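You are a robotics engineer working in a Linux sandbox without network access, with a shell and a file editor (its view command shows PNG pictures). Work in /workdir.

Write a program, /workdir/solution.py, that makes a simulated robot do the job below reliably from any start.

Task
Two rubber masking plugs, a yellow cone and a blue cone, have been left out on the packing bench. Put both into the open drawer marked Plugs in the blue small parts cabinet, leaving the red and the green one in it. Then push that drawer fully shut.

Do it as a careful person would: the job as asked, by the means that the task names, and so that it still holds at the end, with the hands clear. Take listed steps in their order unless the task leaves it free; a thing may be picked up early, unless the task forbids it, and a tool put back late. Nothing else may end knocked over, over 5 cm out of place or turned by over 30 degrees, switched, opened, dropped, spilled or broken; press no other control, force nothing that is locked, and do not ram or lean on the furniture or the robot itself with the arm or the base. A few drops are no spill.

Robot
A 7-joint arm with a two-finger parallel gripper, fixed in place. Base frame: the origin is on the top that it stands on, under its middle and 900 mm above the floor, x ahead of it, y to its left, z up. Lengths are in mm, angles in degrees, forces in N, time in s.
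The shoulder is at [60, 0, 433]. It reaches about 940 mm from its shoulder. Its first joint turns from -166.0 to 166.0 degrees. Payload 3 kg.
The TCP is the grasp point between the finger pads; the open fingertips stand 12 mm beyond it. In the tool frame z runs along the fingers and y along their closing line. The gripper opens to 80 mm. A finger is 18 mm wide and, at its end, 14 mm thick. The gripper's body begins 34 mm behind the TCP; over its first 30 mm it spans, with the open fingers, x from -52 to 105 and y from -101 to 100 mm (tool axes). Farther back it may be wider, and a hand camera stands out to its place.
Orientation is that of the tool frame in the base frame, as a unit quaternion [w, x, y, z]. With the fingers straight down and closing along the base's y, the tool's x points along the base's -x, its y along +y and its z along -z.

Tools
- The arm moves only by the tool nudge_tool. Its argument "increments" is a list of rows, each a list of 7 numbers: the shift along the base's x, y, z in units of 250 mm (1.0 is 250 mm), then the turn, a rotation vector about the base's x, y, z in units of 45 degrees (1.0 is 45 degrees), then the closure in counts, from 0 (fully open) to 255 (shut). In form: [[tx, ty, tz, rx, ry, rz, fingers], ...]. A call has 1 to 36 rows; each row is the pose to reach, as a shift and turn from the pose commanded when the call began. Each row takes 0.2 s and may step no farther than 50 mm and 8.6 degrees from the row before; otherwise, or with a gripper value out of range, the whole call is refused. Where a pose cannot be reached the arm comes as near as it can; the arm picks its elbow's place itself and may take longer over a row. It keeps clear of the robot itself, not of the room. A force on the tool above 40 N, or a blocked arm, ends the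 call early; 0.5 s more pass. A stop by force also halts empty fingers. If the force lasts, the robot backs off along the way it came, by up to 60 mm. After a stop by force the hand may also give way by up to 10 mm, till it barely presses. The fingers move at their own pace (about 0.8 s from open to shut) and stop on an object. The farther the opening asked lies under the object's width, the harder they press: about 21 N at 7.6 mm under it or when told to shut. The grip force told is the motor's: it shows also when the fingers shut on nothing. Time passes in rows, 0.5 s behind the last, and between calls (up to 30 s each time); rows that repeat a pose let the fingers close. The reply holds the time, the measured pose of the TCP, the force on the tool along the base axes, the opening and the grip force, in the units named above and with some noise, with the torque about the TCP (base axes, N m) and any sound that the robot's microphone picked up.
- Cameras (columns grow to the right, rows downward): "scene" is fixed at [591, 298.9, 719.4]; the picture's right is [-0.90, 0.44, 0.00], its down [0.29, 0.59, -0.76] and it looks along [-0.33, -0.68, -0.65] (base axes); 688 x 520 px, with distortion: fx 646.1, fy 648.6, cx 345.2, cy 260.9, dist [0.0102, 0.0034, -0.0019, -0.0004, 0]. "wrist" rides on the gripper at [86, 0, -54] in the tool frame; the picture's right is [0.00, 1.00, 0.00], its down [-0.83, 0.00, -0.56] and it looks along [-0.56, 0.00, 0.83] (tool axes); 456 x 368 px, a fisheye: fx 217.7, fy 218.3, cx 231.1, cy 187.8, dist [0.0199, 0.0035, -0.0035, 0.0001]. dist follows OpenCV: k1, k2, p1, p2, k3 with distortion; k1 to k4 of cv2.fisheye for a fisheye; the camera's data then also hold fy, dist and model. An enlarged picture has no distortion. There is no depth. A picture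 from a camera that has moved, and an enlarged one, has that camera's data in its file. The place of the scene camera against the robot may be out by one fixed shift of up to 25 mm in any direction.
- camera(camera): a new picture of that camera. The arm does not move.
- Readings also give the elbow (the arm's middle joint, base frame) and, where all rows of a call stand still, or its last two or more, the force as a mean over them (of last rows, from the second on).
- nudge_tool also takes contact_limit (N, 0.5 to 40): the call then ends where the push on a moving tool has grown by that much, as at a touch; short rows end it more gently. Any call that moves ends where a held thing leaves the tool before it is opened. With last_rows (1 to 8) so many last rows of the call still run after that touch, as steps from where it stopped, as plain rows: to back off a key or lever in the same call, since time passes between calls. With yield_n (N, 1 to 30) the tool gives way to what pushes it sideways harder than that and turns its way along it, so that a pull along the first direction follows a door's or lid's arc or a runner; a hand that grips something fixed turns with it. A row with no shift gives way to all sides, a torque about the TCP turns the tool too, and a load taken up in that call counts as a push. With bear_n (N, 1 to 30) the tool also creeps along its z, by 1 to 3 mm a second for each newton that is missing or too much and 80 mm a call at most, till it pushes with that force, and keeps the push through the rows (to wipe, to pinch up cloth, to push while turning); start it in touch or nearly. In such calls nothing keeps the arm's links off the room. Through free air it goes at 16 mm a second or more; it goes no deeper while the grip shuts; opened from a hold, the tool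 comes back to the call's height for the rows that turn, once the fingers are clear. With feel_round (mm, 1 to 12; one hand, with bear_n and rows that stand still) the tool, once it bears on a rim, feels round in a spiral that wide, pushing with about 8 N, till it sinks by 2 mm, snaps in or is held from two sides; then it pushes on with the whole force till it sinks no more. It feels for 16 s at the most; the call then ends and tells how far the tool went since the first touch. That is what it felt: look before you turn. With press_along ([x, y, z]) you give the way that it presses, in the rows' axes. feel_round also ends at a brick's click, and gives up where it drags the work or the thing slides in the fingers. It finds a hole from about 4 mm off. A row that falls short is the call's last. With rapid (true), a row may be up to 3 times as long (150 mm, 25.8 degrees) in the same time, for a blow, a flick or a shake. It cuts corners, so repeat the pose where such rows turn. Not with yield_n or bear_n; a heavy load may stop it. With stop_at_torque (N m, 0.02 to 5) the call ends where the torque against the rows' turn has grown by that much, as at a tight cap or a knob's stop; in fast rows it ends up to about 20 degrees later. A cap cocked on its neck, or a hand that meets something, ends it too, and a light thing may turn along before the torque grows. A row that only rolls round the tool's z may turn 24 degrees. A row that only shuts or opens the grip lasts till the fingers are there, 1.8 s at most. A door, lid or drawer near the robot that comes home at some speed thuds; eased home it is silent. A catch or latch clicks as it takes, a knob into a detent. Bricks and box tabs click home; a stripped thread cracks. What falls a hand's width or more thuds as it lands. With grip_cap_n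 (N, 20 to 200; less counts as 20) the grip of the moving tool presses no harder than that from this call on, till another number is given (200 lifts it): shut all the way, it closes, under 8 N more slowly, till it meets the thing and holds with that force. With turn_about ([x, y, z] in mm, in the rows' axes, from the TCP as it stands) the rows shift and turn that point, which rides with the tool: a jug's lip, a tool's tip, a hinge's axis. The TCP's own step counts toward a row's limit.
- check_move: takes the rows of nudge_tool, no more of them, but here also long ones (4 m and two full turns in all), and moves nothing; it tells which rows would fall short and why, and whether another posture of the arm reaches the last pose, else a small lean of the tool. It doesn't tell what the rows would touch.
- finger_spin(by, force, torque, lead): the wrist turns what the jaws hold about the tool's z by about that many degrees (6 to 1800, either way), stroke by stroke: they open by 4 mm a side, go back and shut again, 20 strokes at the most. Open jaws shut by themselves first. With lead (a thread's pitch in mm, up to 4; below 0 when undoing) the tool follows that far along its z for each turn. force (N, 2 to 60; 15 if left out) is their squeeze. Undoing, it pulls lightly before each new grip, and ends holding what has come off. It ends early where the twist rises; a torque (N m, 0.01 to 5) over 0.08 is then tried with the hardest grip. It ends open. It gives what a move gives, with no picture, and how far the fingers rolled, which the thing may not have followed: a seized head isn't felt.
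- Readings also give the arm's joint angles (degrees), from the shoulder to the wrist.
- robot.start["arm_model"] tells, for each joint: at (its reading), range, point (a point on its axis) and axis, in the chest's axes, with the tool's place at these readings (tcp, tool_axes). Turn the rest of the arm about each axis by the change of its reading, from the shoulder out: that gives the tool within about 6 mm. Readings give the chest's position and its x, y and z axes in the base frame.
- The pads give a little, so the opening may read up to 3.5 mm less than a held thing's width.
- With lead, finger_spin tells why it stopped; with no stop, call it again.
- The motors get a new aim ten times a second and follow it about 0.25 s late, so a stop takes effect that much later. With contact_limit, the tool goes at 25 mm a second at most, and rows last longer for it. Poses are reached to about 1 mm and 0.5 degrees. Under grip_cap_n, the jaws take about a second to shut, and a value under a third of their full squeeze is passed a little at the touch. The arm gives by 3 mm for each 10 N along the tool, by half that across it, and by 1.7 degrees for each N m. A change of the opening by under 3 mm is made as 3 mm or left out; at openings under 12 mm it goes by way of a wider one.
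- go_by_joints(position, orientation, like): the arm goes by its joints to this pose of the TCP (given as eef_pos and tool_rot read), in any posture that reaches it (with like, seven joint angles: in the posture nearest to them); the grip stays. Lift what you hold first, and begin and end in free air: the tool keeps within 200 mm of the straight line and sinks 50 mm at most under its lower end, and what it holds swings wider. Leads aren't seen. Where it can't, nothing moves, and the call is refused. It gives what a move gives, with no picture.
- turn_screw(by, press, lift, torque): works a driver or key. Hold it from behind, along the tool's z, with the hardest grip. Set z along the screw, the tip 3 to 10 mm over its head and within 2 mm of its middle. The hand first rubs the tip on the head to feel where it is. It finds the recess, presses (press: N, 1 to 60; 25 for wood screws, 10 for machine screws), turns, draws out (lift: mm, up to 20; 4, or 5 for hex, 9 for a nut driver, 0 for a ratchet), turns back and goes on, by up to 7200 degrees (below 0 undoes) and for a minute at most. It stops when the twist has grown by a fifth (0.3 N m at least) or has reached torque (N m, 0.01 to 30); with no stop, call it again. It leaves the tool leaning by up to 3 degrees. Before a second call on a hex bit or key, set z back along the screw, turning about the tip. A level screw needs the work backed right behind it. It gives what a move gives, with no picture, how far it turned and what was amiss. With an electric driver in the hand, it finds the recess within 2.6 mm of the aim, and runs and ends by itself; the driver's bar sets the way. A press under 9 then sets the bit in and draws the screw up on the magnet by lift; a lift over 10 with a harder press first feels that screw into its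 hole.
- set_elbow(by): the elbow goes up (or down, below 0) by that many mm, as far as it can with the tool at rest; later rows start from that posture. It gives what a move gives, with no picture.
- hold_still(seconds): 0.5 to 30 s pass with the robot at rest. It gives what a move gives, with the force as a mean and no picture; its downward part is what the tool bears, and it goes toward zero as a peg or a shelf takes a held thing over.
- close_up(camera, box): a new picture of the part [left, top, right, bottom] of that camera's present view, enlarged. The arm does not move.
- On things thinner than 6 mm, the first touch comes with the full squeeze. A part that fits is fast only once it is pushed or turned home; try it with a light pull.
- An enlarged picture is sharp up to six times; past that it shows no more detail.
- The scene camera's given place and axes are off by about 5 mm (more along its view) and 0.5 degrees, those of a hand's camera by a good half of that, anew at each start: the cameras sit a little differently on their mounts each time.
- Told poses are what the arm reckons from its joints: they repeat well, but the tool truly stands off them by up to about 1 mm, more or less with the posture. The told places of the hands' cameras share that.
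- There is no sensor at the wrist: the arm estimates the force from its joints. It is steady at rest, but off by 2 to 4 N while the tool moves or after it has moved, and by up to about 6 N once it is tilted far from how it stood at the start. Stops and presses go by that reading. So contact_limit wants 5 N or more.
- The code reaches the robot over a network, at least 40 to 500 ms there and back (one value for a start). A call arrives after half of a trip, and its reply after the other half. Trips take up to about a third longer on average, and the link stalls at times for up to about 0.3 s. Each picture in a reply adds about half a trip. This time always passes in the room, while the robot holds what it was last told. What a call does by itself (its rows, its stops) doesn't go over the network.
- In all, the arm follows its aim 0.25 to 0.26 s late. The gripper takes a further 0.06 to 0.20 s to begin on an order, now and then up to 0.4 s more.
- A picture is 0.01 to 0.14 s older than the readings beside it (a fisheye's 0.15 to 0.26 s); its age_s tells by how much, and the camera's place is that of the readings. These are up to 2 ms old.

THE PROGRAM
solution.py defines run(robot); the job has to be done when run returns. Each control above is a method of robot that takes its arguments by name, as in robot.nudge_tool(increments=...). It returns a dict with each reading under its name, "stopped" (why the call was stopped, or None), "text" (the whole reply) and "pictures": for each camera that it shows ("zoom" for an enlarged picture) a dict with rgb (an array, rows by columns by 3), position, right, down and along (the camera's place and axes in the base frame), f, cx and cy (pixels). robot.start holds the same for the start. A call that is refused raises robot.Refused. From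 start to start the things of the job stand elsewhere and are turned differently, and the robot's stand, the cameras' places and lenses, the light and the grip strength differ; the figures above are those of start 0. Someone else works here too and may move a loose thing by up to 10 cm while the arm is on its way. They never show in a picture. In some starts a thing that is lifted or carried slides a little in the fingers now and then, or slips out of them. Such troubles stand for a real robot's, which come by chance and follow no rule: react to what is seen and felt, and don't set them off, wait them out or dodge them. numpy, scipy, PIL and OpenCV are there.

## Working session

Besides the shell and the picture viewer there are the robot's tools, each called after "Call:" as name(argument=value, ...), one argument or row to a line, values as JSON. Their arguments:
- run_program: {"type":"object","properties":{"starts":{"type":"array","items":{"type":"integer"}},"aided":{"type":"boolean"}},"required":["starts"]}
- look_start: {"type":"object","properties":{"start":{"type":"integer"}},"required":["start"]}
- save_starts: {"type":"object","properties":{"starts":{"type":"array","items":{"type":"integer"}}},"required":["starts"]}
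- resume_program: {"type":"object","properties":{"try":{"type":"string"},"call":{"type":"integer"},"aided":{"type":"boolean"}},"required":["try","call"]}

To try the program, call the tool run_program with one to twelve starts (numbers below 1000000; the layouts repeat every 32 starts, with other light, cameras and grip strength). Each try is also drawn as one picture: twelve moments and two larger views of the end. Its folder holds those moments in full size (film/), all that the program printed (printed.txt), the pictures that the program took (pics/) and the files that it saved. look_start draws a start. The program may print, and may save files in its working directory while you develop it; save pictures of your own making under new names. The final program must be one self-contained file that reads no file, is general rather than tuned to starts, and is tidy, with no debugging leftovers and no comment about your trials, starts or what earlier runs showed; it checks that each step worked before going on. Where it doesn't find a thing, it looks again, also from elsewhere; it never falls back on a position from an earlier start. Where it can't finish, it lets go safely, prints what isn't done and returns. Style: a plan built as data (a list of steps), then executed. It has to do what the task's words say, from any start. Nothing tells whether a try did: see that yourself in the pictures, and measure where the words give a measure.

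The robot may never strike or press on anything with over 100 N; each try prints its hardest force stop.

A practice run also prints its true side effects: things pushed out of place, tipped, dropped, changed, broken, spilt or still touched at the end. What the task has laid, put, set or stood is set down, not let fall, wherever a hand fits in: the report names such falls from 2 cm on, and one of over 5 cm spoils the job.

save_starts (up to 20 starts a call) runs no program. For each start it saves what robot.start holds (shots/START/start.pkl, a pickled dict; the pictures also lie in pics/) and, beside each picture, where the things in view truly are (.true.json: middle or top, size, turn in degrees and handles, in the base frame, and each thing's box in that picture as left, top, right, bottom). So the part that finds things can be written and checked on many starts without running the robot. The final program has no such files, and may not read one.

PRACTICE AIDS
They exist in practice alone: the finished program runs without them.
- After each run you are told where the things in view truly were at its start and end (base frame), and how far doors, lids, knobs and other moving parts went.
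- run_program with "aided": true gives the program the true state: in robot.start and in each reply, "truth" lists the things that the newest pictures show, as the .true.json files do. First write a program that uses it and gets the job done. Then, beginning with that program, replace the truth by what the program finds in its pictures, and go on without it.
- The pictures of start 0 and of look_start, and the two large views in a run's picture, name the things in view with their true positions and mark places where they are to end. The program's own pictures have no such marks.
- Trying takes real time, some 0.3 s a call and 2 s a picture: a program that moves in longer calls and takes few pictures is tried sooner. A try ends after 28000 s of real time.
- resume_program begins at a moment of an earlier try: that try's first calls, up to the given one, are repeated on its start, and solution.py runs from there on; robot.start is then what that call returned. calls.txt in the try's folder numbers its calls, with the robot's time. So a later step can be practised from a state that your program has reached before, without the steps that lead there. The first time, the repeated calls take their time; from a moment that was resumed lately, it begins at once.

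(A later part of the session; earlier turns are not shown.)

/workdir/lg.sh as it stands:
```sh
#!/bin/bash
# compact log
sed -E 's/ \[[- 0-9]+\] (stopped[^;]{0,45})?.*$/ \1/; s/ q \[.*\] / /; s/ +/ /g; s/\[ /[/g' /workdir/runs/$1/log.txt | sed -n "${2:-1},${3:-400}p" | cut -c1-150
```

Call:
run_program(
  starts=[131,163,147,155,157,128],
)

```text
start 131: the program ran to its end; ended at 320 s after 131 calls; force stops 0; side effects: none; picture: runs/025_start131/film.png
truly, at the start (base frame, mm): masking cone middle [155.0, 106.0, 13.0], turned -20.0 degrees; parts plugs top [245.0, 413.0, 21.0], turned -90.0 degrees; masking cone middle [76.0, 293.0, 13.0], turned 0.0 degrees; plugs parts drawer middle [211.0, 413.0, 40.0], slid to 130.0 (shut 0.0, open 152.0); size six parts drawer middle [341.0, 250.0, 298.0], slid to 0.0 (shut 0.0, open 152.0); size eight parts drawer middle [341.0, 87.0, 298.0], slid to 0.0 (shut 0.0, open 152.0); pins parts drawer middle [341.0, 250.0, 212.0], slid to 0.0 (shut 0.0, open 152.0); springs parts drawer middle [341.0, 87.0, 212.0], slid to 0.0 (shut 0.0, open 152.0); size five parts drawer middle [341.0, 413.0, 298.0], slid to 0.0 (shut 0.0, open 152.0); ties parts drawer middle [341.0, 250.0, 126.0], slid to 0.0 (shut 0.0, open 152.0); size ten parts drawer middle [341.0, -76.0, 298.0], slid to 0.0 (shut 0.0, open 152.0); rivets parts drawer middle [341.0, 413.0, 212.0], slid to 0.0 (shut 0.0, open 152.0); tips parts drawer middle [341.0, 87.0, 126.0], slid to 0.0 (shut 0.0, open 152.0); seals parts drawer middle [341.0, -76.0, 212.0], slid to 0.0 (shut 0.0, open 152.0); clips parts drawer middle [341.0, 413.0, 126.0], slid to 0.0 (shut 0.0, open 152.0); shims parts drawer middle [341.0, 250.0, 40.0], slid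 to 0.0 (shut 0.0, open 152.0)
truly, at the end (base frame, mm): plugs parts drawer middle [341.0, 413.0, 40.0], slid to -0.0 (shut 0.0, open 152.0); packing paper wad middle [-35.0, 432.0, 21.0]; sample box middle [-20.0, 279.0, 22.0], turned -100.0 degrees; rivets parts drawer middle [341.0, 413.0, 212.0], slid to 0.0 (shut 0.0, open 152.0); clips parts drawer middle [341.0, 413.0, 126.0], slid to 0.0 (shut 0.0, open 152.0); size five parts drawer middle [341.0, 413.0, 298.0], slid to 0.0 (shut 0.0, open 152.0); pins parts drawer middle [341.0, 250.0, 212.0], slid to 0.0 (shut 0.0, open 152.0); ties parts drawer middle [341.0, 250.0, 126.0], slid to 0.0 (shut 0.0, open 152.0); size six parts drawer middle [341.0, 250.0, 298.0], slid to -0.0 (shut 0.0, open 152.0); circlips parts drawer middle [341.0, 576.0, 212.0], slid to 0.0 (shut 0.0, open 152.0); lamps parts drawer middle [341.0, 576.0, 126.0], slid to 0.0 (shut 0.0, open 152.0); shims parts drawer middle [341.0, 250.0, 40.0], slid to 0.0 (shut 0.0, open 152.0); size four parts drawer middle [341.0, 576.0, 298.0], slid to 0.0 (shut 0.0, open 152.0); caps parts drawer middle [341.0, 576.0, 40.0], slid to 0.0 (shut 0.0, open 152.0); shipping carton middle [10.0, 710.0, 50.0], turned -90.0 degrees; springs parts drawer middle [341.0, 87.0, 212.0], slid to 0.0 (shut 0.0, open 152.0)
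truly, parts that move: plugs parts drawer slides from 0 (shut) to 152 (open) mm: 130 at the start, -0 to 130 on the way, -0 at the end; size six parts drawer slides from 0 (shut) to 152 (open) mm: 0 at the start, 0 to 0 on the way, -0 at the end; size eight parts drawer slides from 0 (shut) to 152 (open) mm: 0 at the start, 0 to 0 on the way, 0 at the end; pins parts drawer slides from 0 (shut) to 152 (open) mm: 0 at the start, 0 to 0 on the way, 0 at the end; springs parts drawer slides from 0 (shut) to 152 (open) mm: 0 at the start, 0 to 0 on the way, 0 at the end; size five parts drawer slides from 0 (shut) to 152 (open) mm: 0 at the start, 0 to 0 on the way, 0 at the end; ties parts drawer slides from 0 (shut) to 152 (open) mm: 0 at the start, 0 to 0 on the way, 0 at the end; size ten parts drawer slides from 0 (shut) to 152 (open) mm: 0 at the start, 0 to 0 on the way, 0 at the end
done: find the cabinet and the plugs
done: put the blue plug into the drawer
done: make room beside it
  setback: the arm has drifted into a posture that leaves no room
  setback: the hand met something on its way to the yellow plug
done: put the yellow plug into the drawer
done: see that the plugs are in the drawer
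done: push the drawer shut

start 163: the program ran to its end; ended at 199 s after 89 calls; force stops 0; side effects: none; picture: runs/025_start163/film.png
truly, at the start (base frame, mm): masking cone middle [155.0, 106.0, 13.0], turned -20.0 degrees; parts plugs top [245.0, 413.0, 21.0], turned -90.0 degrees; masking cone middle [76.0, 293.0, 13.0], turned 0.0 degrees; plugs parts drawer middle [211.0, 413.0, 40.0], slid to 130.0 (shut 0.0, open 152.0); size five parts drawer middle [341.0, 413.0, 298.0], slid to 0.0 (shut 0.0, open 152.0); size six parts drawer middle [341.0, 250.0, 298.0], slid to 0.0 (shut 0.0, open 152.0); rivets parts drawer middle [341.0, 413.0, 212.0], slid to 0.0 (shut 0.0, open 152.0); pins parts drawer middle [341.0, 250.0, 212.0], slid to 0.0 (shut 0.0, open 152.0); clips parts drawer middle [341.0, 413.0, 126.0], slid to 0.0 (shut 0.0, open 152.0); ties parts drawer middle [341.0, 250.0, 126.0], slid to 0.0 (shut 0.0, open 152.0); size four parts drawer middle [341.0, 576.0, 298.0], slid to 0.0 (shut 0.0, open 152.0); size eight parts drawer middle [341.0, 87.0, 298.0], slid to 0.0 (shut 0.0, open 152.0); circlips parts drawer middle [341.0, 576.0, 212.0], slid to 0.0 (shut 0.0, open 152.0); springs parts drawer middle [341.0, 87.0, 212.0], slid to 0.0 (shut 0.0, open 152.0); masking cone middle [204.0, 416.0, 34.0], turned -90.0 degrees; masking cone middle [285.0, 412.0, 34.0], turned -93.0 degrees
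truly, at the end (base frame, mm): plugs parts drawer middle [341.0, 413.0, 40.0], slid to -0.0 (shut 0.0, open 152.0); packing paper wad middle [-35.0, 432.0, 21.0]; sample box middle [-20.0, 279.0, 22.0], turned -100.0 degrees; rivets parts drawer middle [341.0, 413.0, 212.0], slid to 0.0 (shut 0.0, open 152.0); clips parts drawer middle [341.0, 413.0, 126.0], slid to 0.0 (shut 0.0, open 152.0); size five parts drawer middle [341.0, 413.0, 298.0], slid to 0.0 (shut 0.0, open 152.0); pins parts drawer middle [341.0, 250.0, 212.0], slid to 0.0 (shut 0.0, open 152.0); ties parts drawer middle [341.0, 250.0, 126.0], slid to 0.0 (shut 0.0, open 152.0); size six parts drawer middle [341.0, 250.0, 298.0], slid to 0.0 (shut 0.0, open 152.0); circlips parts drawer middle [341.0, 576.0, 212.0], slid to 0.0 (shut 0.0, open 152.0); lamps parts drawer middle [341.0, 576.0, 126.0], slid to 0.0 (shut 0.0, open 152.0); shims parts drawer middle [341.0, 250.0, 40.0], slid to 0.0 (shut 0.0, open 152.0); size four parts drawer middle [341.0, 576.0, 298.0], slid to 0.0 (shut 0.0, open 152.0); caps parts drawer middle [341.0, 576.0, 40.0], slid to 0.0 (shut 0.0, open 152.0); shipping carton middle [10.0, 710.0, 50.0], turned -90.0 degrees; steel shim middle [416.0, 252.0, 22.0], turned -82.0 degrees
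truly, parts that move: plugs parts drawer slides from 0 (shut) to 152 (open) mm: 130 at the start, -0 to 130 on the way, -0 at the end; size five parts drawer slides from 0 (shut) to 152 (open) mm: 0 at the start, 0 to 0 on the way, 0 at the end; size six parts drawer slides from 0 (shut) to 152 (open) mm: 0 at the start, 0 to 0 on the way, 0 at the end; rivets parts drawer slides from 0 (shut) to 152 (open) mm: 0 at the start, 0 to 0 on the way, 0 at the end; pins parts drawer slides from 0 (shut) to 152 (open) mm: 0 at the start, 0 to 0 on the way, 0 at the end; clips parts drawer slides from 0 (shut) to 152 (open) mm: 0 at the start, 0 to 0 on the way, 0 at the end; ties parts drawer slides from 0 (shut) to 152 (open) mm: 0 at the start, 0 to 0 on the way, 0 at the end; size four parts drawer slides from 0 (shut) to 152 (open) mm: 0 at the start, 0 to 0 on the way, 0 at the end
done: find the cabinet and the plugs
done: put the blue plug into the drawer
done: make room beside it
done: put the yellow plug into the drawer
done: see that the plugs are in the drawer
done: push the drawer shut

start 147: the program ran to its end; ended at 210 s after 100 calls; force stops 0; side effects: none; picture: runs/025_start147/film.png
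truly, at the start (base frame, mm): masking cone middle [144.0, 57.0, 13.0], turned -93.0 degrees; parts plugs top [465.0, 119.0, 21.0], turned -135.0 degrees; masking cone middle [298.0, 189.0, 13.0], turned -46.0 degrees; plugs parts drawer middle [441.0, 143.0, 40.0], slid to 130.0 (shut 0.0, open 152.0); size five parts drawer middle [533.0, 51.0, 298.0], slid to 0.0 (shut 0.0, open 152.0); small hex bolt middle [530.0, 55.0, 283.0], turned -123.0 degrees; size four parts drawer middle [649.0, 166.0, 298.0], slid to 0.0 (shut 0.0, open 152.0); small hex bolt middle [645.0, 172.0, 282.0], turned -121.0 degrees; rivets parts drawer middle [533.0, 51.0, 212.0], slid to 0.0 (shut 0.0, open 152.0); circlips parts drawer middle [649.0, 166.0, 212.0], slid to 0.0 (shut 0.0, open 152.0); size six parts drawer middle [418.0, -65.0, 298.0], slid to 0.0 (shut 0.0, open 152.0); hex bolt middle [415.0, -61.0, 283.0], turned -149.0 degrees; clips parts drawer middle [533.0, 51.0, 126.0], slid to 0.0 (shut 0.0, open 152.0); pins parts drawer middle [418.0, -65.0, 212.0], slid to 0.0 (shut 0.0, open 152.0); lamps parts drawer middle [649.0, 166.0, 126.0], slid to 0.0 (shut 0.0, open 152.0); size three parts drawer middle [764.0, 281.0, 298.0], slid to 0.0 (shut 0.0, open 152.0)
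truly, at the end (base frame, mm): plugs parts drawer middle [533.0, 51.0, 40.0], slid to -0.0 (shut 0.0, open 152.0); packing paper wad middle [281.0, 331.0, 21.0]; sample box middle [178.0, 206.0, 22.0], turned -145.0 degrees; rivets parts drawer middle [533.0, 51.0, 212.0], slid to 0.0 (shut 0.0, open 152.0); clips parts drawer middle [533.0, 51.0, 126.0], slid to 0.0 (shut 0.0, open 152.0); small hex bolt middle [530.0, 55.0, 283.0], turned -123.0 degrees; size five parts drawer middle [533.0, 51.0, 298.0], slid to 0.0 (shut 0.0, open 152.0); pins parts drawer middle [418.0, -65.0, 212.0], slid to 0.0 (shut 0.0, open 152.0); ties parts drawer middle [418.0, -65.0, 126.0], slid to 0.0 (shut 0.0, open 152.0); size six parts drawer middle [418.0, -65.0, 298.0], slid to 0.0 (shut 0.0, open 152.0); circlips parts drawer middle [649.0, 166.0, 212.0], slid to 0.0 (shut 0.0, open 152.0); lamps parts drawer middle [649.0, 166.0, 126.0], slid to 0.0 (shut 0.0, open 152.0); small hex bolt middle [645.0, 172.0, 282.0], turned -121.0 degrees; shims parts drawer middle [418.0, -65.0, 40.0], slid to 0.0 (shut 0.0, open 152.0); size four parts drawer middle [649.0, 166.0, 298.0], slid to 0.0 (shut 0.0, open 152.0); caps parts drawer middle [649.0, 166.0, 40.0], slid to 0.0 (shut 0.0, open 152.0)
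truly, parts that move: plugs parts drawer slides from 0 (shut) to 152 (open) mm: 130 at the start, -0 to 130 on the way, -0 at the end; size five parts drawer slides from 0 (shut) to 152 (open) mm: 0 at the start, 0 to 0 on the way, 0 at the end; size four parts drawer slides from 0 (shut) to 152 (open) mm: 0 at the start, 0 to 0 on the way, 0 at the end; rivets parts drawer slides from 0 (shut) to 152 (open) mm: 0 at the start, 0 to 0 on the way, 0 at the end; circlips parts drawer slides from 0 (shut) to 152 (open) mm: 0 at the start, 0 to 0 on the way, 0 at the end; size six parts drawer slides from 0 (shut) to 152 (open) mm: 0 at the start, 0 to 0 on the way, 0 at the end; clips parts drawer slides from 0 (shut) to 152 (open) mm: 0 at the start, 0 to 0 on the way, 0 at the end; pins parts drawer slides from 0 (shut) to 152 (open) mm: 0 at the start, 0 to 0 on the way, 0 at the end
done: find the cabinet and the plugs
done: put the blue plug into the drawer
done: make room beside it
done: put the yellow plug into the drawer
done: see that the plugs are in the drawer
done: push the drawer shut

start 155: the program ran to its end; ended at 433 s after 168 calls; force stops 0; side effects: none; picture: runs/025_start155/film.png
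truly, at the start (base frame, mm): masking cone middle [-61.0, -199.0, 13.0], turned 166.0 degrees; parts plugs top [119.0, -465.0, 21.0], turned 135.0 degrees; masking cone middle [33.0, -293.0, 13.0], turned 53.0 degrees; plugs parts drawer middle [143.0, -441.0, 40.0], slid to 130.0 (shut 0.0, open 152.0); size five parts drawer middle [51.0, -533.0, 298.0], slid to 0.0 (shut 0.0, open 152.0); size six parts drawer middle [-64.0, -418.0, 298.0], slid to 0.0 (shut 0.0, open 152.0); rivets parts drawer middle [51.0, -533.0, 212.0], slid to 0.0 (shut 0.0, open 152.0); size four parts drawer middle [166.0, -649.0, 298.0], slid to 0.0 (shut 0.0, open 152.0); pins parts drawer middle [-64.0, -418.0, 212.0], slid to 0.0 (shut 0.0, open 152.0); circlips parts drawer middle [166.0, -649.0, 212.0], slid to 0.0 (shut 0.0, open 152.0); clips parts drawer middle [51.0, -533.0, 126.0], slid to 0.0 (shut 0.0, open 152.0); ties parts drawer middle [-64.0, -418.0, 126.0], slid to 0.0 (shut 0.0, open 152.0); lamps parts drawer middle [166.0, -649.0, 126.0], slid to 0.0 (shut 0.0, open 152.0); size eight parts drawer middle [-180.0, -303.0, 298.0], slid to 0.0 (shut 0.0, open 152.0); masking cone middle [149.0, -438.0, 34.0], turned 135.0 degrees; masking cone middle [90.0, -493.0, 34.0], turned 132.0 degrees
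truly, at the end (base frame, mm): masking cone middle [-61.0, -199.0, 13.0], turned 166.0 degrees; parts plugs top [119.0, -465.0, 21.0], turned 135.0 degrees; masking cone middle [125.0, -21.0, 10.0], turned 42.0 degrees; plugs parts drawer middle [143.0, -441.0, 40.0], slid to 130.0 (shut 0.0, open 152.0); packing paper wad middle [331.0, -281.0, 21.0]; masking cone middle [149.0, -438.0, 34.0], turned 135.0 degrees; sample box middle [215.0, -110.0, 22.0], turned 125.0 degrees; pins parts drawer middle [-64.0, -418.0, 212.0], slid to 0.0 (shut 0.0, open 152.0); rivets parts drawer middle [51.0, -533.0, 212.0], slid to 0.0 (shut 0.0, open 152.0); size six parts drawer middle [-64.0, -418.0, 298.0], slid to 0.0 (shut 0.0, open 152.0); ties parts drawer middle [-64.0, -418.0, 126.0], slid to 0.0 (shut 0.0, open 152.0); clips parts drawer middle [51.0, -533.0, 126.0], slid to 0.0 (shut 0.0, open 152.0); masking cone middle [90.0, -493.0, 34.0], turned 132.0 degrees; shims parts drawer middle [-64.0, -418.0, 40.0], slid to 0.0 (shut 0.0, open 152.0); springs parts drawer middle [-180.0, -303.0, 212.0], slid to 0.0 (shut 0.0, open 152.0); size eight parts drawer middle [-180.0, -303.0, 298.0], slid to 0.0 (shut 0.0, open 152.0)
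truly, parts that move: plugs parts drawer slides from 0 (shut) to 152 (open) mm: 130 at the start, 130 to 130 on the way, 130 at the end; size five parts drawer slides from 0 (shut) to 152 (open) mm: 0 at the start, 0 to 0 on the way, 0 at the end; size six parts drawer slides from 0 (shut) to 152 (open) mm: 0 at the start, 0 to 0 on the way, 0 at the end; rivets parts drawer slides from 0 (shut) to 152 (open) mm: 0 at the start, 0 to 0 on the way, 0 at the end; size four parts drawer slides from 0 (shut) to 152 (open) mm: 0 at the start, 0 to 0 on the way, 0 at the end; pins parts drawer slides from 0 (shut) to 152 (open) mm: 0 at the start, 0 to 0 on the way, 0 at the end; circlips parts drawer slides from 0 (shut) to 152 (open) mm: 0 at the start, 0 to 0 on the way, 0 at the end; clips parts drawer slides from 0 (shut) to 152 (open) mm: 0 at the start, 0 to 0 on the way, 0 at the end
done: find the cabinet and the plugs
  setback: a move was stopped (the held thing left the tool; the commanded pose is now the measured one)
  setback: the hand has no room to take the blue plug
  setback: the hand has no room to take the blue plug
  setback: the hand has no room to take the blue plug
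  setback: the hand has no room to take the blue plug
  setback: the hand has no room to take the blue plug
  setback: the hand has no room to take the blue plug
  setback: the hand has no room to take the blue plug
  setback: the hand has no room to take the blue plug
  setback: the hand has no room to take the blue plug
  setback: the hand has no room to take the blue plug
  setback: the hand has no room to take the blue plug
  setback: the hand has no room to take the blue plug
  setback: the hand has no room to take the blue plug
not done (the hand has no room to take the blue plug): put the blue plug into the drawer; make room beside it; put the yellow plug into the drawer; see that the plugs are in the drawer; push the drawer shut

start 157: the program ran to its end; ended at 307 s after 149 calls; force stops 0; side effects: none; picture: runs/025_start157/film.png
truly, at the start (base frame, mm): masking cone middle [135.0, -183.0, 13.0], turned 36.0 degrees; parts plugs top [119.0, -465.0, 21.0], turned 135.0 degrees; masking cone middle [160.0, -348.0, 13.0], turned 4.0 degrees; plugs parts drawer middle [143.0, -441.0, 40.0], slid to 130.0 (shut 0.0, open 152.0); size six parts drawer middle [-64.0, -418.0, 298.0], slid to 0.0 (shut 0.0, open 152.0); pins parts drawer middle [-64.0, -418.0, 212.0], slid to 0.0 (shut 0.0, open 152.0); size five parts drawer middle [51.0, -533.0, 298.0], slid to 0.0 (shut 0.0, open 152.0); size eight parts drawer middle [-180.0, -303.0, 298.0], slid to 0.0 (shut 0.0, open 152.0); rivets parts drawer middle [51.0, -533.0, 212.0], slid to 0.0 (shut 0.0, open 152.0); springs parts drawer middle [-180.0, -303.0, 212.0], slid to 0.0 (shut 0.0, open 152.0); ties parts drawer middle [-64.0, -418.0, 126.0], slid to 0.0 (shut 0.0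, open 152.0); clips parts drawer middle [51.0, -533.0, 126.0], slid to 0.0 (shut 0.0, open 152.0); tips parts drawer middle [-180.0, -303.0, 126.0], slid to 0.0 (shut 0.0, open 152.0); spray nozzle middle [-176.0, -300.0, 128.0], turned 123.0 degrees; size four parts drawer middle [166.0, -649.0, 298.0], slid to 0.0 (shut 0.0, open 152.0); shims parts drawer middle [-64.0, -418.0, 40.0], slid to -0.0 (shut 0.0, open 152.0)
truly, at the end (base frame, mm): plugs parts drawer middle [51.0, -533.0, 40.0], slid to -0.0 (shut 0.0, open 152.0); packing paper wad middle [331.0, -281.0, 21.0]; rivets parts drawer middle [51.0, -533.0, 212.0], slid to 0.0 (shut 0.0, open 152.0); sample box middle [207.0, -118.0, 22.0], turned 125.0 degrees; clips parts drawer middle [51.0, -533.0, 126.0], slid to 0.0 (shut 0.0, open 152.0); size five parts drawer middle [51.0, -533.0, 298.0], slid to 0.0 (shut 0.0, open 152.0); pins parts drawer middle [-64.0, -418.0, 212.0], slid to 0.0 (shut 0.0, open 152.0); ties parts drawer middle [-64.0, -418.0, 126.0], slid to 0.0 (shut 0.0, open 152.0); size six parts drawer middle [-64.0, -418.0, 298.0], slid to 0.0 (shut 0.0, open 152.0); circlips parts drawer middle [166.0, -649.0, 212.0], slid to 0.0 (shut 0.0, open 152.0); lamps parts drawer middle [166.0, -649.0, 126.0], slid to 0.0 (shut 0.0, open 152.0); shims parts drawer middle [-64.0, -418.0, 40.0], slid to -0.0 (shut 0.0, open 152.0); size four parts drawer middle [166.0, -649.0, 298.0], slid to 0.0 (shut 0.0, open 152.0); caps parts drawer middle [166.0, -649.0, 40.0], slid to 0.0 (shut 0.0, open 152.0); shipping carton middle [495.0, -509.0, 50.0], turned 135.0 degrees; steel shim middle [-116.0, -472.0, 22.0], turned 143.0 degrees
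truly, parts that move: plugs parts drawer slides from 0 (shut) to 152 (open) mm: 130 at the start, -0 to 130 on the way, -0 at the end; size six parts drawer slides from 0 (shut) to 152 (open) mm: 0 at the start, 0 to 0 on the way, 0 at the end; pins parts drawer slides from 0 (shut) to 152 (open) mm: 0 at the start, 0 to 0 on the way, 0 at the end; size five parts drawer slides from 0 (shut) to 152 (open) mm: 0 at the start, 0 to 0 on the way, 0 at the end; size eight parts drawer slides from 0 (shut) to 152 (open) mm: 0 at the start, 0 to 0 on the way, 0 at the end; rivets parts drawer slides from 0 (shut) to 152 (open) mm: 0 at the start, 0 to 0 on the way, 0 at the end; springs parts drawer slides from 0 (shut) to 152 (open) mm: 0 at the start, 0 to 0 on the way, 0 at the end; ties parts drawer slides from 0 (shut) to 152 (open) mm: 0 at the start, 0 to 0 on the way, 0 at the end
done: find the cabinet and the plugs
done: put the blue plug into the drawer
done: make room beside it
done: put the yellow plug into the drawer
done: see that the plugs are in the drawer
done: push the drawer shut

start 128: the program ran to its end; ended at 182 s after 88 calls; force stops 0; side effects: none; picture: runs/025_start128/film.png
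truly, at the start (base frame, mm): masking cone middle [159.0, -74.0, 13.0], turned -170.0 degrees; parts plugs top [513.0, -245.0, 21.0], turned 180.0 degrees; masking cone middle [365.0, -154.0, 13.0], turned 130.0 degrees; plugs parts drawer middle [513.0, -211.0, 40.0], slid to 130.0 (shut 0.0, open 152.0); size five parts drawer middle [513.0, -341.0, 298.0], slid to 0.0 (shut 0.0, open 152.0); size six parts drawer middle [350.0, -341.0, 298.0], slid to 0.0 (shut 0.0, open 152.0); rivets parts drawer middle [513.0, -341.0, 212.0], slid to 0.0 (shut 0.0, open 152.0); pins parts drawer middle [350.0, -341.0, 212.0], slid to 0.0 (shut 0.0, open 152.0); size four parts drawer middle [676.0, -341.0, 298.0], slid to 0.0 (shut 0.0, open 152.0); size eight parts drawer middle [187.0, -341.0, 298.0], slid to 0.0 (shut 0.0, open 152.0); clips parts drawer middle [513.0, -341.0, 126.0], slid to 0.0 (shut 0.0, open 152.0); ties parts drawer middle [350.0, -341.0, 126.0], slid to 0.0 (shut 0.0, open 152.0); circlips parts drawer middle [676.0, -341.0, 212.0], slid to 0.0 (shut 0.0, open 152.0); springs parts drawer middle [187.0, -341.0, 212.0], slid to 0.0 (shut 0.0, open 152.0); lamps parts drawer middle [676.0, -341.0, 126.0], slid to 0.0 (shut 0.0, open 152.0); tips parts drawer middle [187.0, -341.0, 126.0], slid to 0.0 (shut 0.0, open 152.0)
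truly, at the end (base frame, mm): plugs parts drawer middle [513.0, -341.0, 40.0], slid to -0.0 (shut 0.0, open 152.0); packing paper wad middle [532.0, 35.0, 21.0]; rivets parts drawer middle [513.0, -341.0, 212.0], slid to 0.0 (shut 0.0, open 152.0); clips parts drawer middle [513.0, -341.0, 126.0], slid to 0.0 (shut 0.0, open 152.0); size five parts drawer middle [513.0, -341.0, 298.0], slid to 0.0 (shut 0.0, open 152.0); pins parts drawer middle [350.0, -341.0, 212.0], slid to 0.0 (shut 0.0, open 152.0); ties parts drawer middle [350.0, -341.0, 126.0], slid to 0.0 (shut 0.0, open 152.0); size six parts drawer middle [350.0, -341.0, 298.0], slid to 0.0 (shut 0.0, open 152.0); circlips parts drawer middle [676.0, -341.0, 212.0], slid to 0.0 (shut 0.0, open 152.0); lamps parts drawer middle [676.0, -341.0, 126.0], slid to 0.0 (shut 0.0, open 152.0); sample box middle [221.0, 20.0, 22.0], turned 170.0 degrees; shims parts drawer middle [350.0, -341.0, 40.0], slid to -0.0 (shut 0.0, open 152.0); size four parts drawer middle [676.0, -341.0, 298.0], slid to 0.0 (shut 0.0, open 152.0); caps parts drawer middle [676.0, -341.0, 40.0], slid to 0.0 (shut 0.0, open 152.0); shipping carton middle [810.0, -10.0, 50.0], turned 180.0 degrees; springs parts drawer middle [187.0, -341.0, 212.0], slid to 0.0 (shut 0.0, open 152.0)
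truly, parts that move: plugs parts drawer slides from 0 (shut) to 152 (open) mm: 130 at the start, -0 to 130 on the way, -0 at the end; size five parts drawer slides from 0 (shut) to 152 (open) mm: 0 at the start, 0 to 0 on the way, 0 at the end; size six parts drawer slides from 0 (shut) to 152 (open) mm: 0 at the start, 0 to 0 on the way, 0 at the end; rivets parts drawer slides from 0 (shut) to 152 (open) mm: 0 at the start, 0 to 0 on the way, 0 at the end; pins parts drawer slides from 0 (shut) to 152 (open) mm: 0 at the start, 0 to 0 on the way, 0 at the end; size four parts drawer slides from 0 (shut) to 152 (open) mm: 0 at the start, 0 to 0 on the way, 0 at the end; size eight parts drawer slides from 0 (shut) to 152 (open) mm: 0 at the start, 0 to 0 on the way, 0 at the end; clips parts drawer slides from 0 (shut) to 152 (open) mm: 0 at the start, 0 to 0 on the way, 0 at the end
done: find the cabinet and the plugs
done: put the blue plug into the drawer
done: make room beside it
done: put the yellow plug into the drawer
done: see that the plugs are in the drawer
done: push the drawer shut
```

```bash
cd /workdir; cat build.sh; wc -l src/*.py; ./lg.sh 025_start155 | head -120
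```

```text
#!/bin/bash
cd /workdir; cat src/*.py > sol.py
[ "$1" = dev ] && cat sol.py dev/trace.py > solution.py
[ "$1" = final ] && cp sol.py solution.py
true
  114 src/10_head.py
  204 src/20_arm.py
  134 src/30_plan.py
  150 src/40_robot.py
   98 src/50_view.py
  144 src/60_cabinet.py
  128 src/70_things.py
  152 src/80_moves.py
  339 src/90_job.py
 1463 total
 1 nudge [142.7 -427.1 479.8] w 79.9 F [1.6, 0.4, -1.1] 
spot_cabinet (array([85. , -485.9, 314.5, 130. ]), 211)
spot_cabinet (array([100.7, -484.9, 314.5, 130. ]), 150)
fit_cabinet (array([97.2, -484.7, 314.8, 130.2]), array([-1.8, -0.7, -5.8, 0.5, 0. , -0.1]), np.float64(0.69))
measure_slide 130.17528946821116
find_clutter [[214, -113, 35, 106, 77, 47], [329, -285, 90, 82, 50, 35], [498, -514, 45, 186, 267, 108]]
 see y[-314.3 90.2 13. ]x1 b[-183.2 88.8 13. ]x1 r[3. 70. 34.]x1 g[-0.4 -13.1 34. ]x1
 see y[-315.4 89.8 13. ]x2 b[-184.2 88.8 13. ]x2 r[3.2 69.7 34. ]x2 g[-0.7 -14.6 34. ]x2
 see y[-314.5 90.5 13. ]x3 b[-183.4 89.3 13. ]x3 r[3.2 69.3 34. ]x3 g[-0.5 -13.6 34. ]x3
 see y[-314.2 90.9 13. ]x4 b[-183.4 89.9 13. ]x4 r[2.7 69.5 34. ]x4
 see y[-315.6 91.1 13. ]x4 b[-183.6 90.1 13. ]x4 r[2.7 69.5 34. ]x4
done: find the cabinet and the plugs
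plan_grasp gap 10.6 m 7 [-183.1 90.8 20.9] ypr [53. 15. 0.] s 130 n 2/8 1s
 19 nudge [-167.5 112.6 109.7] w 36.0 F [1.9, -0.1, 1.3] 
 see y[-315. 90.8 13. ]x4 b[-182.9 90.2 13. ]x4 r[2.7 69.5 34. ]x4 g[0.8 -13.4 34. ]x1
 21 nudge [-175.3 108.5 55.5] w 36.0 F [2.1, 0.1, 2.5] 
 see y[-314.6 90.5 13. ]x4 b[-182.8 90.3 13. ]x4 r[2.7 69.5 34. ]x4 g[0.8 -13.4 34. ]x1
 23 nudge [-182.7 91. 20.5] w 36.0 F [1.1, -0.2, 1.8] 
 24 nudge [-182.7 91. 20.3] w 16.6 F [1.0, 0.1, 2.4] 
 25 nudge [-167.8 112.8 110.6] w 16.6 F [0.6, -0.4, 1.2] 
plan_stowing gap 5.8 m 10 [-11.1 98. 43.8] ypr [90. 0. -0.] s 130 n 2/10 0s
 26 go_by [-139.6 203.3 104.8] w 0.0 F [0.7, 0.6, 2.3] 
 setback: a move was stopped (the held thing left the tool; the commanded pose is now the measured one)
 30 nudge [-20. 200.5 189.7] w 79.9 F [1.1, 1.2, -0.7] 
fit_cabinet (array([98.4, -485.6, 315.2, 130.2]), array([-2.5, 0.8, -6.6, 0.3, -0.2, 0.2]), np.float64(0.67))
measure_slide 130.21596150230747
find_clutter [[213, -115, 34, 110, 76, 47], [329, -285, 86, 85, 51, 35], [464, -511, 36, 187, 241, 97]]
 see y[-317.4 89.6 13. ]x1 r[2.9 69.6 34. ]x1 g[-1.1 -15.8 34. ]x1
 see y[-316.1 90.8 13. ]x2 r[3.1 69.4 34. ]x2 g[-0.4 -13.7 34. ]x2
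 see y[-315.6 90.8 13. ]x3 r[2.9 69.6 34. ]x3
 see y[-315.3 90.8 13. ]x4 r[2.9 69.6 34. ]x3 b[-311.1 348.5 9.5][0.8 -0.6 -0.1]x1
plan_grasp NONE 4s
plan_grasp NONE 3s
 setback: the hand has no room to take the blue plug
fit_cabinet (array([97.9, -485.3, 314.9, 130.5]), array([-2.4, 1.1, -6.4, 0.2, -0.1, 0. ]), np.float64(0.59))
measure_slide 130.54177970962186
find_clutter [[209, -112, 32, 111, 83, 50], [330, -284, 90, 88, 52, 36], [470, -516, 37, 194, 249, 101]]
 see y[-317. 89.5 13. ]x1 r[2.4 69.4 34. ]x1 g[-0.6 -16.3 34. ]x1
 see y[-315.9 90.2 13. ]x2 r[2.6 69.6 34. ]x2 g[0. -13.6 34. ]x2
 see y[-315.6 90.7 13. ]x3 r[2.6 69.9 34. ]x3
 see y[-316.2 90.8 13. ]x4 r[2.5 69.9 34. ]x4 b[-307. 347.7 13. ]x1 g[-0.9 -13.2 34. ]x1
plan_grasp NONE 6s
plan_grasp NONE 9s
 setback: the hand has no room to take the blue plug
fit_cabinet (array([97.8, -485.1, 315. , 130.4]), array([-2.8, 0.8, -6.2, 0.3, -0.2, 0.1]), np.float64(0.63))
measure_slide 130.41343110293698
find_clutter [[213, -116, 34, 104, 72, 53], [330, -284, 90, 88, 52, 36], [465, -512, 35, 191, 245, 99]]
 see y[-316.4 89. 13. ]x1 r[2.8 69.4 34. ]x1 g[-0.5 -15.9 34. ]x1
 see y[-315.7 90.6 13. ]x2 r[2.6 69.5 34. ]x2 g[-0.5 -13.3 34. ]x2
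 see y[-315.4 91.1 13. ]x3 r[2.7 69.7 34. ]x3
 see y[-316. 91.1 13. ]x4 r[2.5 69.7 34. ]x4 b[-305.5 348.2 13. ]x1 g[-1. -13.2 34. ]x1
plan_grasp NONE 4s
plan_grasp NONE 4s
 setback: the hand has no room to take the blue plug
fit_cabinet (array([97.7, -485.4, 315. , 130.5]), array([-2.1, 1.1, -6. , 0.2, -0.1, 0. ]), np.float64(0.65))
measure_slide 130.46015115379407
find_clutter [[212, -115, 34, 107, 75, 50], [329, -285, 82, 83, 50, 38], [468, -514, 36, 191, 247, 100]]
 see y[-316.8 89.9 13. ]x1 r[2.8 69.4 34. ]x1 g[-0.8 -16.2 34. ]x1
 see y[-315.9 90.8 13. ]x2 r[2.8 69.8 34. ]x2 g[-0.4 -13.2 34. ]x2
 see y[-315.3 91.4 13. ]x3 r[2.7 69.9 34. ]x3
 see y[-314.8 91.4 13. ]x4 r[2.7 69.9 34. ]x3 b[-310.8 348.2 9.5][0.7 -0.7 -0.1]x1
plan_grasp NONE 4s
plan_grasp NONE 4s
 setback: the hand has no room to take the blue plug
fit_cabinet (array([97.9, -485.2, 315. , 130.6]), array([-2.3, 0.6, -6.4, 0.3, -0.1, 0.1]), np.float64(0.63))
measure_slide 130.6252649179538
find_clutter [[212, -115, 36, 107, 74, 50], [331, -284, 85, 88, 53, 36], [464, -512, 35, 192, 243, 98]]
 see y[-316.7 89.3 13. ]x1 r[2.6 69.3 34. ]x1 g[-0.8 -16.3 34. ]x1
 see y[-315.8 90.5 13. ]x2 r[2.8 69.6 34. ]x2 g[-0.5 -13.4 34. ]x2
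 see y[-315.4 90.8 13. ]x3 r[2.9 69.6 34. ]x3
 see y[-316. 90.8 13. ]x4 r[2.7 69.7 34. ]x4 b[-306.6 348.8 13. ]x1 g[0.3 -13.1 30.5][0.6 0.8 -0.1]x1
plan_grasp NONE 4s
plan_grasp NONE 4s
 setback: the hand has no room to take the blue plug
fit_cabinet (array([97.9, -485.7, 315. , 130.4]), array([-2.2, 0.9, -6.5, 0.3, -0.2, 0.2]), np.float64(0.65))
measure_slide 130.43869665416614
find_clutter [[212, -115, 34, 110, 75, 50], [330, -284, 85, 85, 52, 35], [464, -512, 35, 189, 245, 99]]
 see y[-317.6 90. 13. ]x1 r[2.5 69.4 34. ]x1 g[-1.4 -16. 34. ]x1
 see y[-316.4 90.6 13. ]x2 r[3.1 69.9 34. ]x2 g[-0.7 -13.6 34. ]x2
 see y[-315.8 91.1 13. ]x3 r[2.9 69.9 34. ]x3
 see y[-316.5 91. 13. ]x4 r[2.7 69.8 34. ]x4 b[-312.3 351.1 9.5][-0.5 0.9 -0.1]x1 g[-1.1 -12.9 34. ]x1
plan_grasp NONE 4s
plan_grasp NONE 4s
 setback: the hand has no room to take the blue plug
fit_cabinet (array([98.4, -485.4, 315.1, 130. ]), array([-2.4, 0.4, -6.4, 0.3, -0.1, 0.2]), np.float64(0.67))
measure_slide 129.97830506168972
find_clutter [[211, -112, 35, 105, 81, 50], [329, -284, 0, 50, 84, 35], [468, -512, 36, 191, 243, 98]]
 see y[-318.2 89.3 13. ]x1 r[2.4 69.8 34. ]x1 g[-1. -16.3 34. ]x1
 see y[-316.9 90.5 13. ]x2 r[2.6 69.2 34. ]x2 g[-0.7 -13.6 34. ]x2
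 see y[-316.1 90.4 13. ]x3 r[2.8 69.6 34. ]x3
 see y[-316.8 90.5 13. ]x4 r[2.6 69.5 34. ]x4 b[-310.6 342.6 9.5][0.8 0.6 -0.1]x1 g[-1.4 -13.2 34. ]x1
plan_grasp NONE 4s
plan_grasp NONE 4s
 setback: the hand has no room to take the blue plug
fit_cabinet (array([98.7, -485.6, 315.3, 130.5]), array([-3.2, 0.4, -6.5, 0.3, -0.3, 0.3]), np.float64(0.55))
measure_slide 130.50171925508727
find_clutter [[212, -114, 34, 106, 75, 50], [330, -283, 0, 52, 88, 36], [466, -511, 36, 191, 244, 99]]
 see y[-316. 88.3 13. ]x1 r[2.9 69.5 34. ]x1 g[-0. -16.5 34. ]x1
 see y[-315.2 90. 13. ]x2 r[2.8 69.5 34. ]x2 g[0. -13.8 34. ]x2
 see y[-315.1 90.7 13. ]x3 r[2.5 69.6 34. ]x3
 see y[-316. 90.9 13. ]x4 r[2.4 69.7 34. ]x4 b[-311. 343.3 9.5][0.8 0.6 -0.1]x1 g[-0.2 -13.5 30.5][0.6 0.8 -0.1]x1
plan_grasp NONE 4s
plan_grasp NONE 4s
 setback: the hand has no room to take the blue plug
fit_cabinet (array([97.4, -484.6, 314.8, 130.2]), array([-2.1, 1.3, -6.3, 0.2, -0. , -0.1]), np.float64(0.62))
measure_slide 130.23324082911114
find_clutter [[210, -110, 32, 111, 87, 47], [331, -285, 80, 89, 55, 37], [465, -514, 37, 184, 241, 98]]
 see y[-316.5 89.4 13. ]x1 r[3.2 70.1 34. ]x1 g[-0.6 -15.7 34. ]x1
 see y[-316.1 90.3 13. ]x2 r[2.7 69.3 34. ]x2 g[-0.7 -13.3 34. ]x2
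 see y[-315.7 91. 13. ]x3 r[2.6 69.8 34. ]x3
 see y[-316.4 90.9 13. ]x4 r[2.4 69.8 34. ]x4 b[-312.7 350.4 9.5][-0.5 0.9 -0.1]x1 g[-1.3 -12.6 34. ]x1
plan_grasp NONE 5s
plan_grasp NONE 5s
 setback: the hand has no room to take the blue plug
fit_cabinet (array([97.4, -485.5, 314.9, 130.8]), array([-2.6, 0.7, -6.5, 0.3, -0.1, 0.1]), np.float64(0.61))
measure_slide 130.76733939457375
find_clutter [[213, -116, 34, 108, 73, 50], [331, -284, 90, 86, 54, 36], [465, -514, 36, 192, 246, 99]]
 see y[-316.7 89. 13. ]x1 r[3. 69.7 34. ]x1 g[-0.4 -15.4 34. ]x1
 see y[-315.8 90.8 13. ]x2 r[3.1 69.8 34. ]x2 g[-0.3 -13.2 34. ]x2
 see y[-315.2 90.5 13. ]x3 r[3.2 69.3 34. ]x3
```

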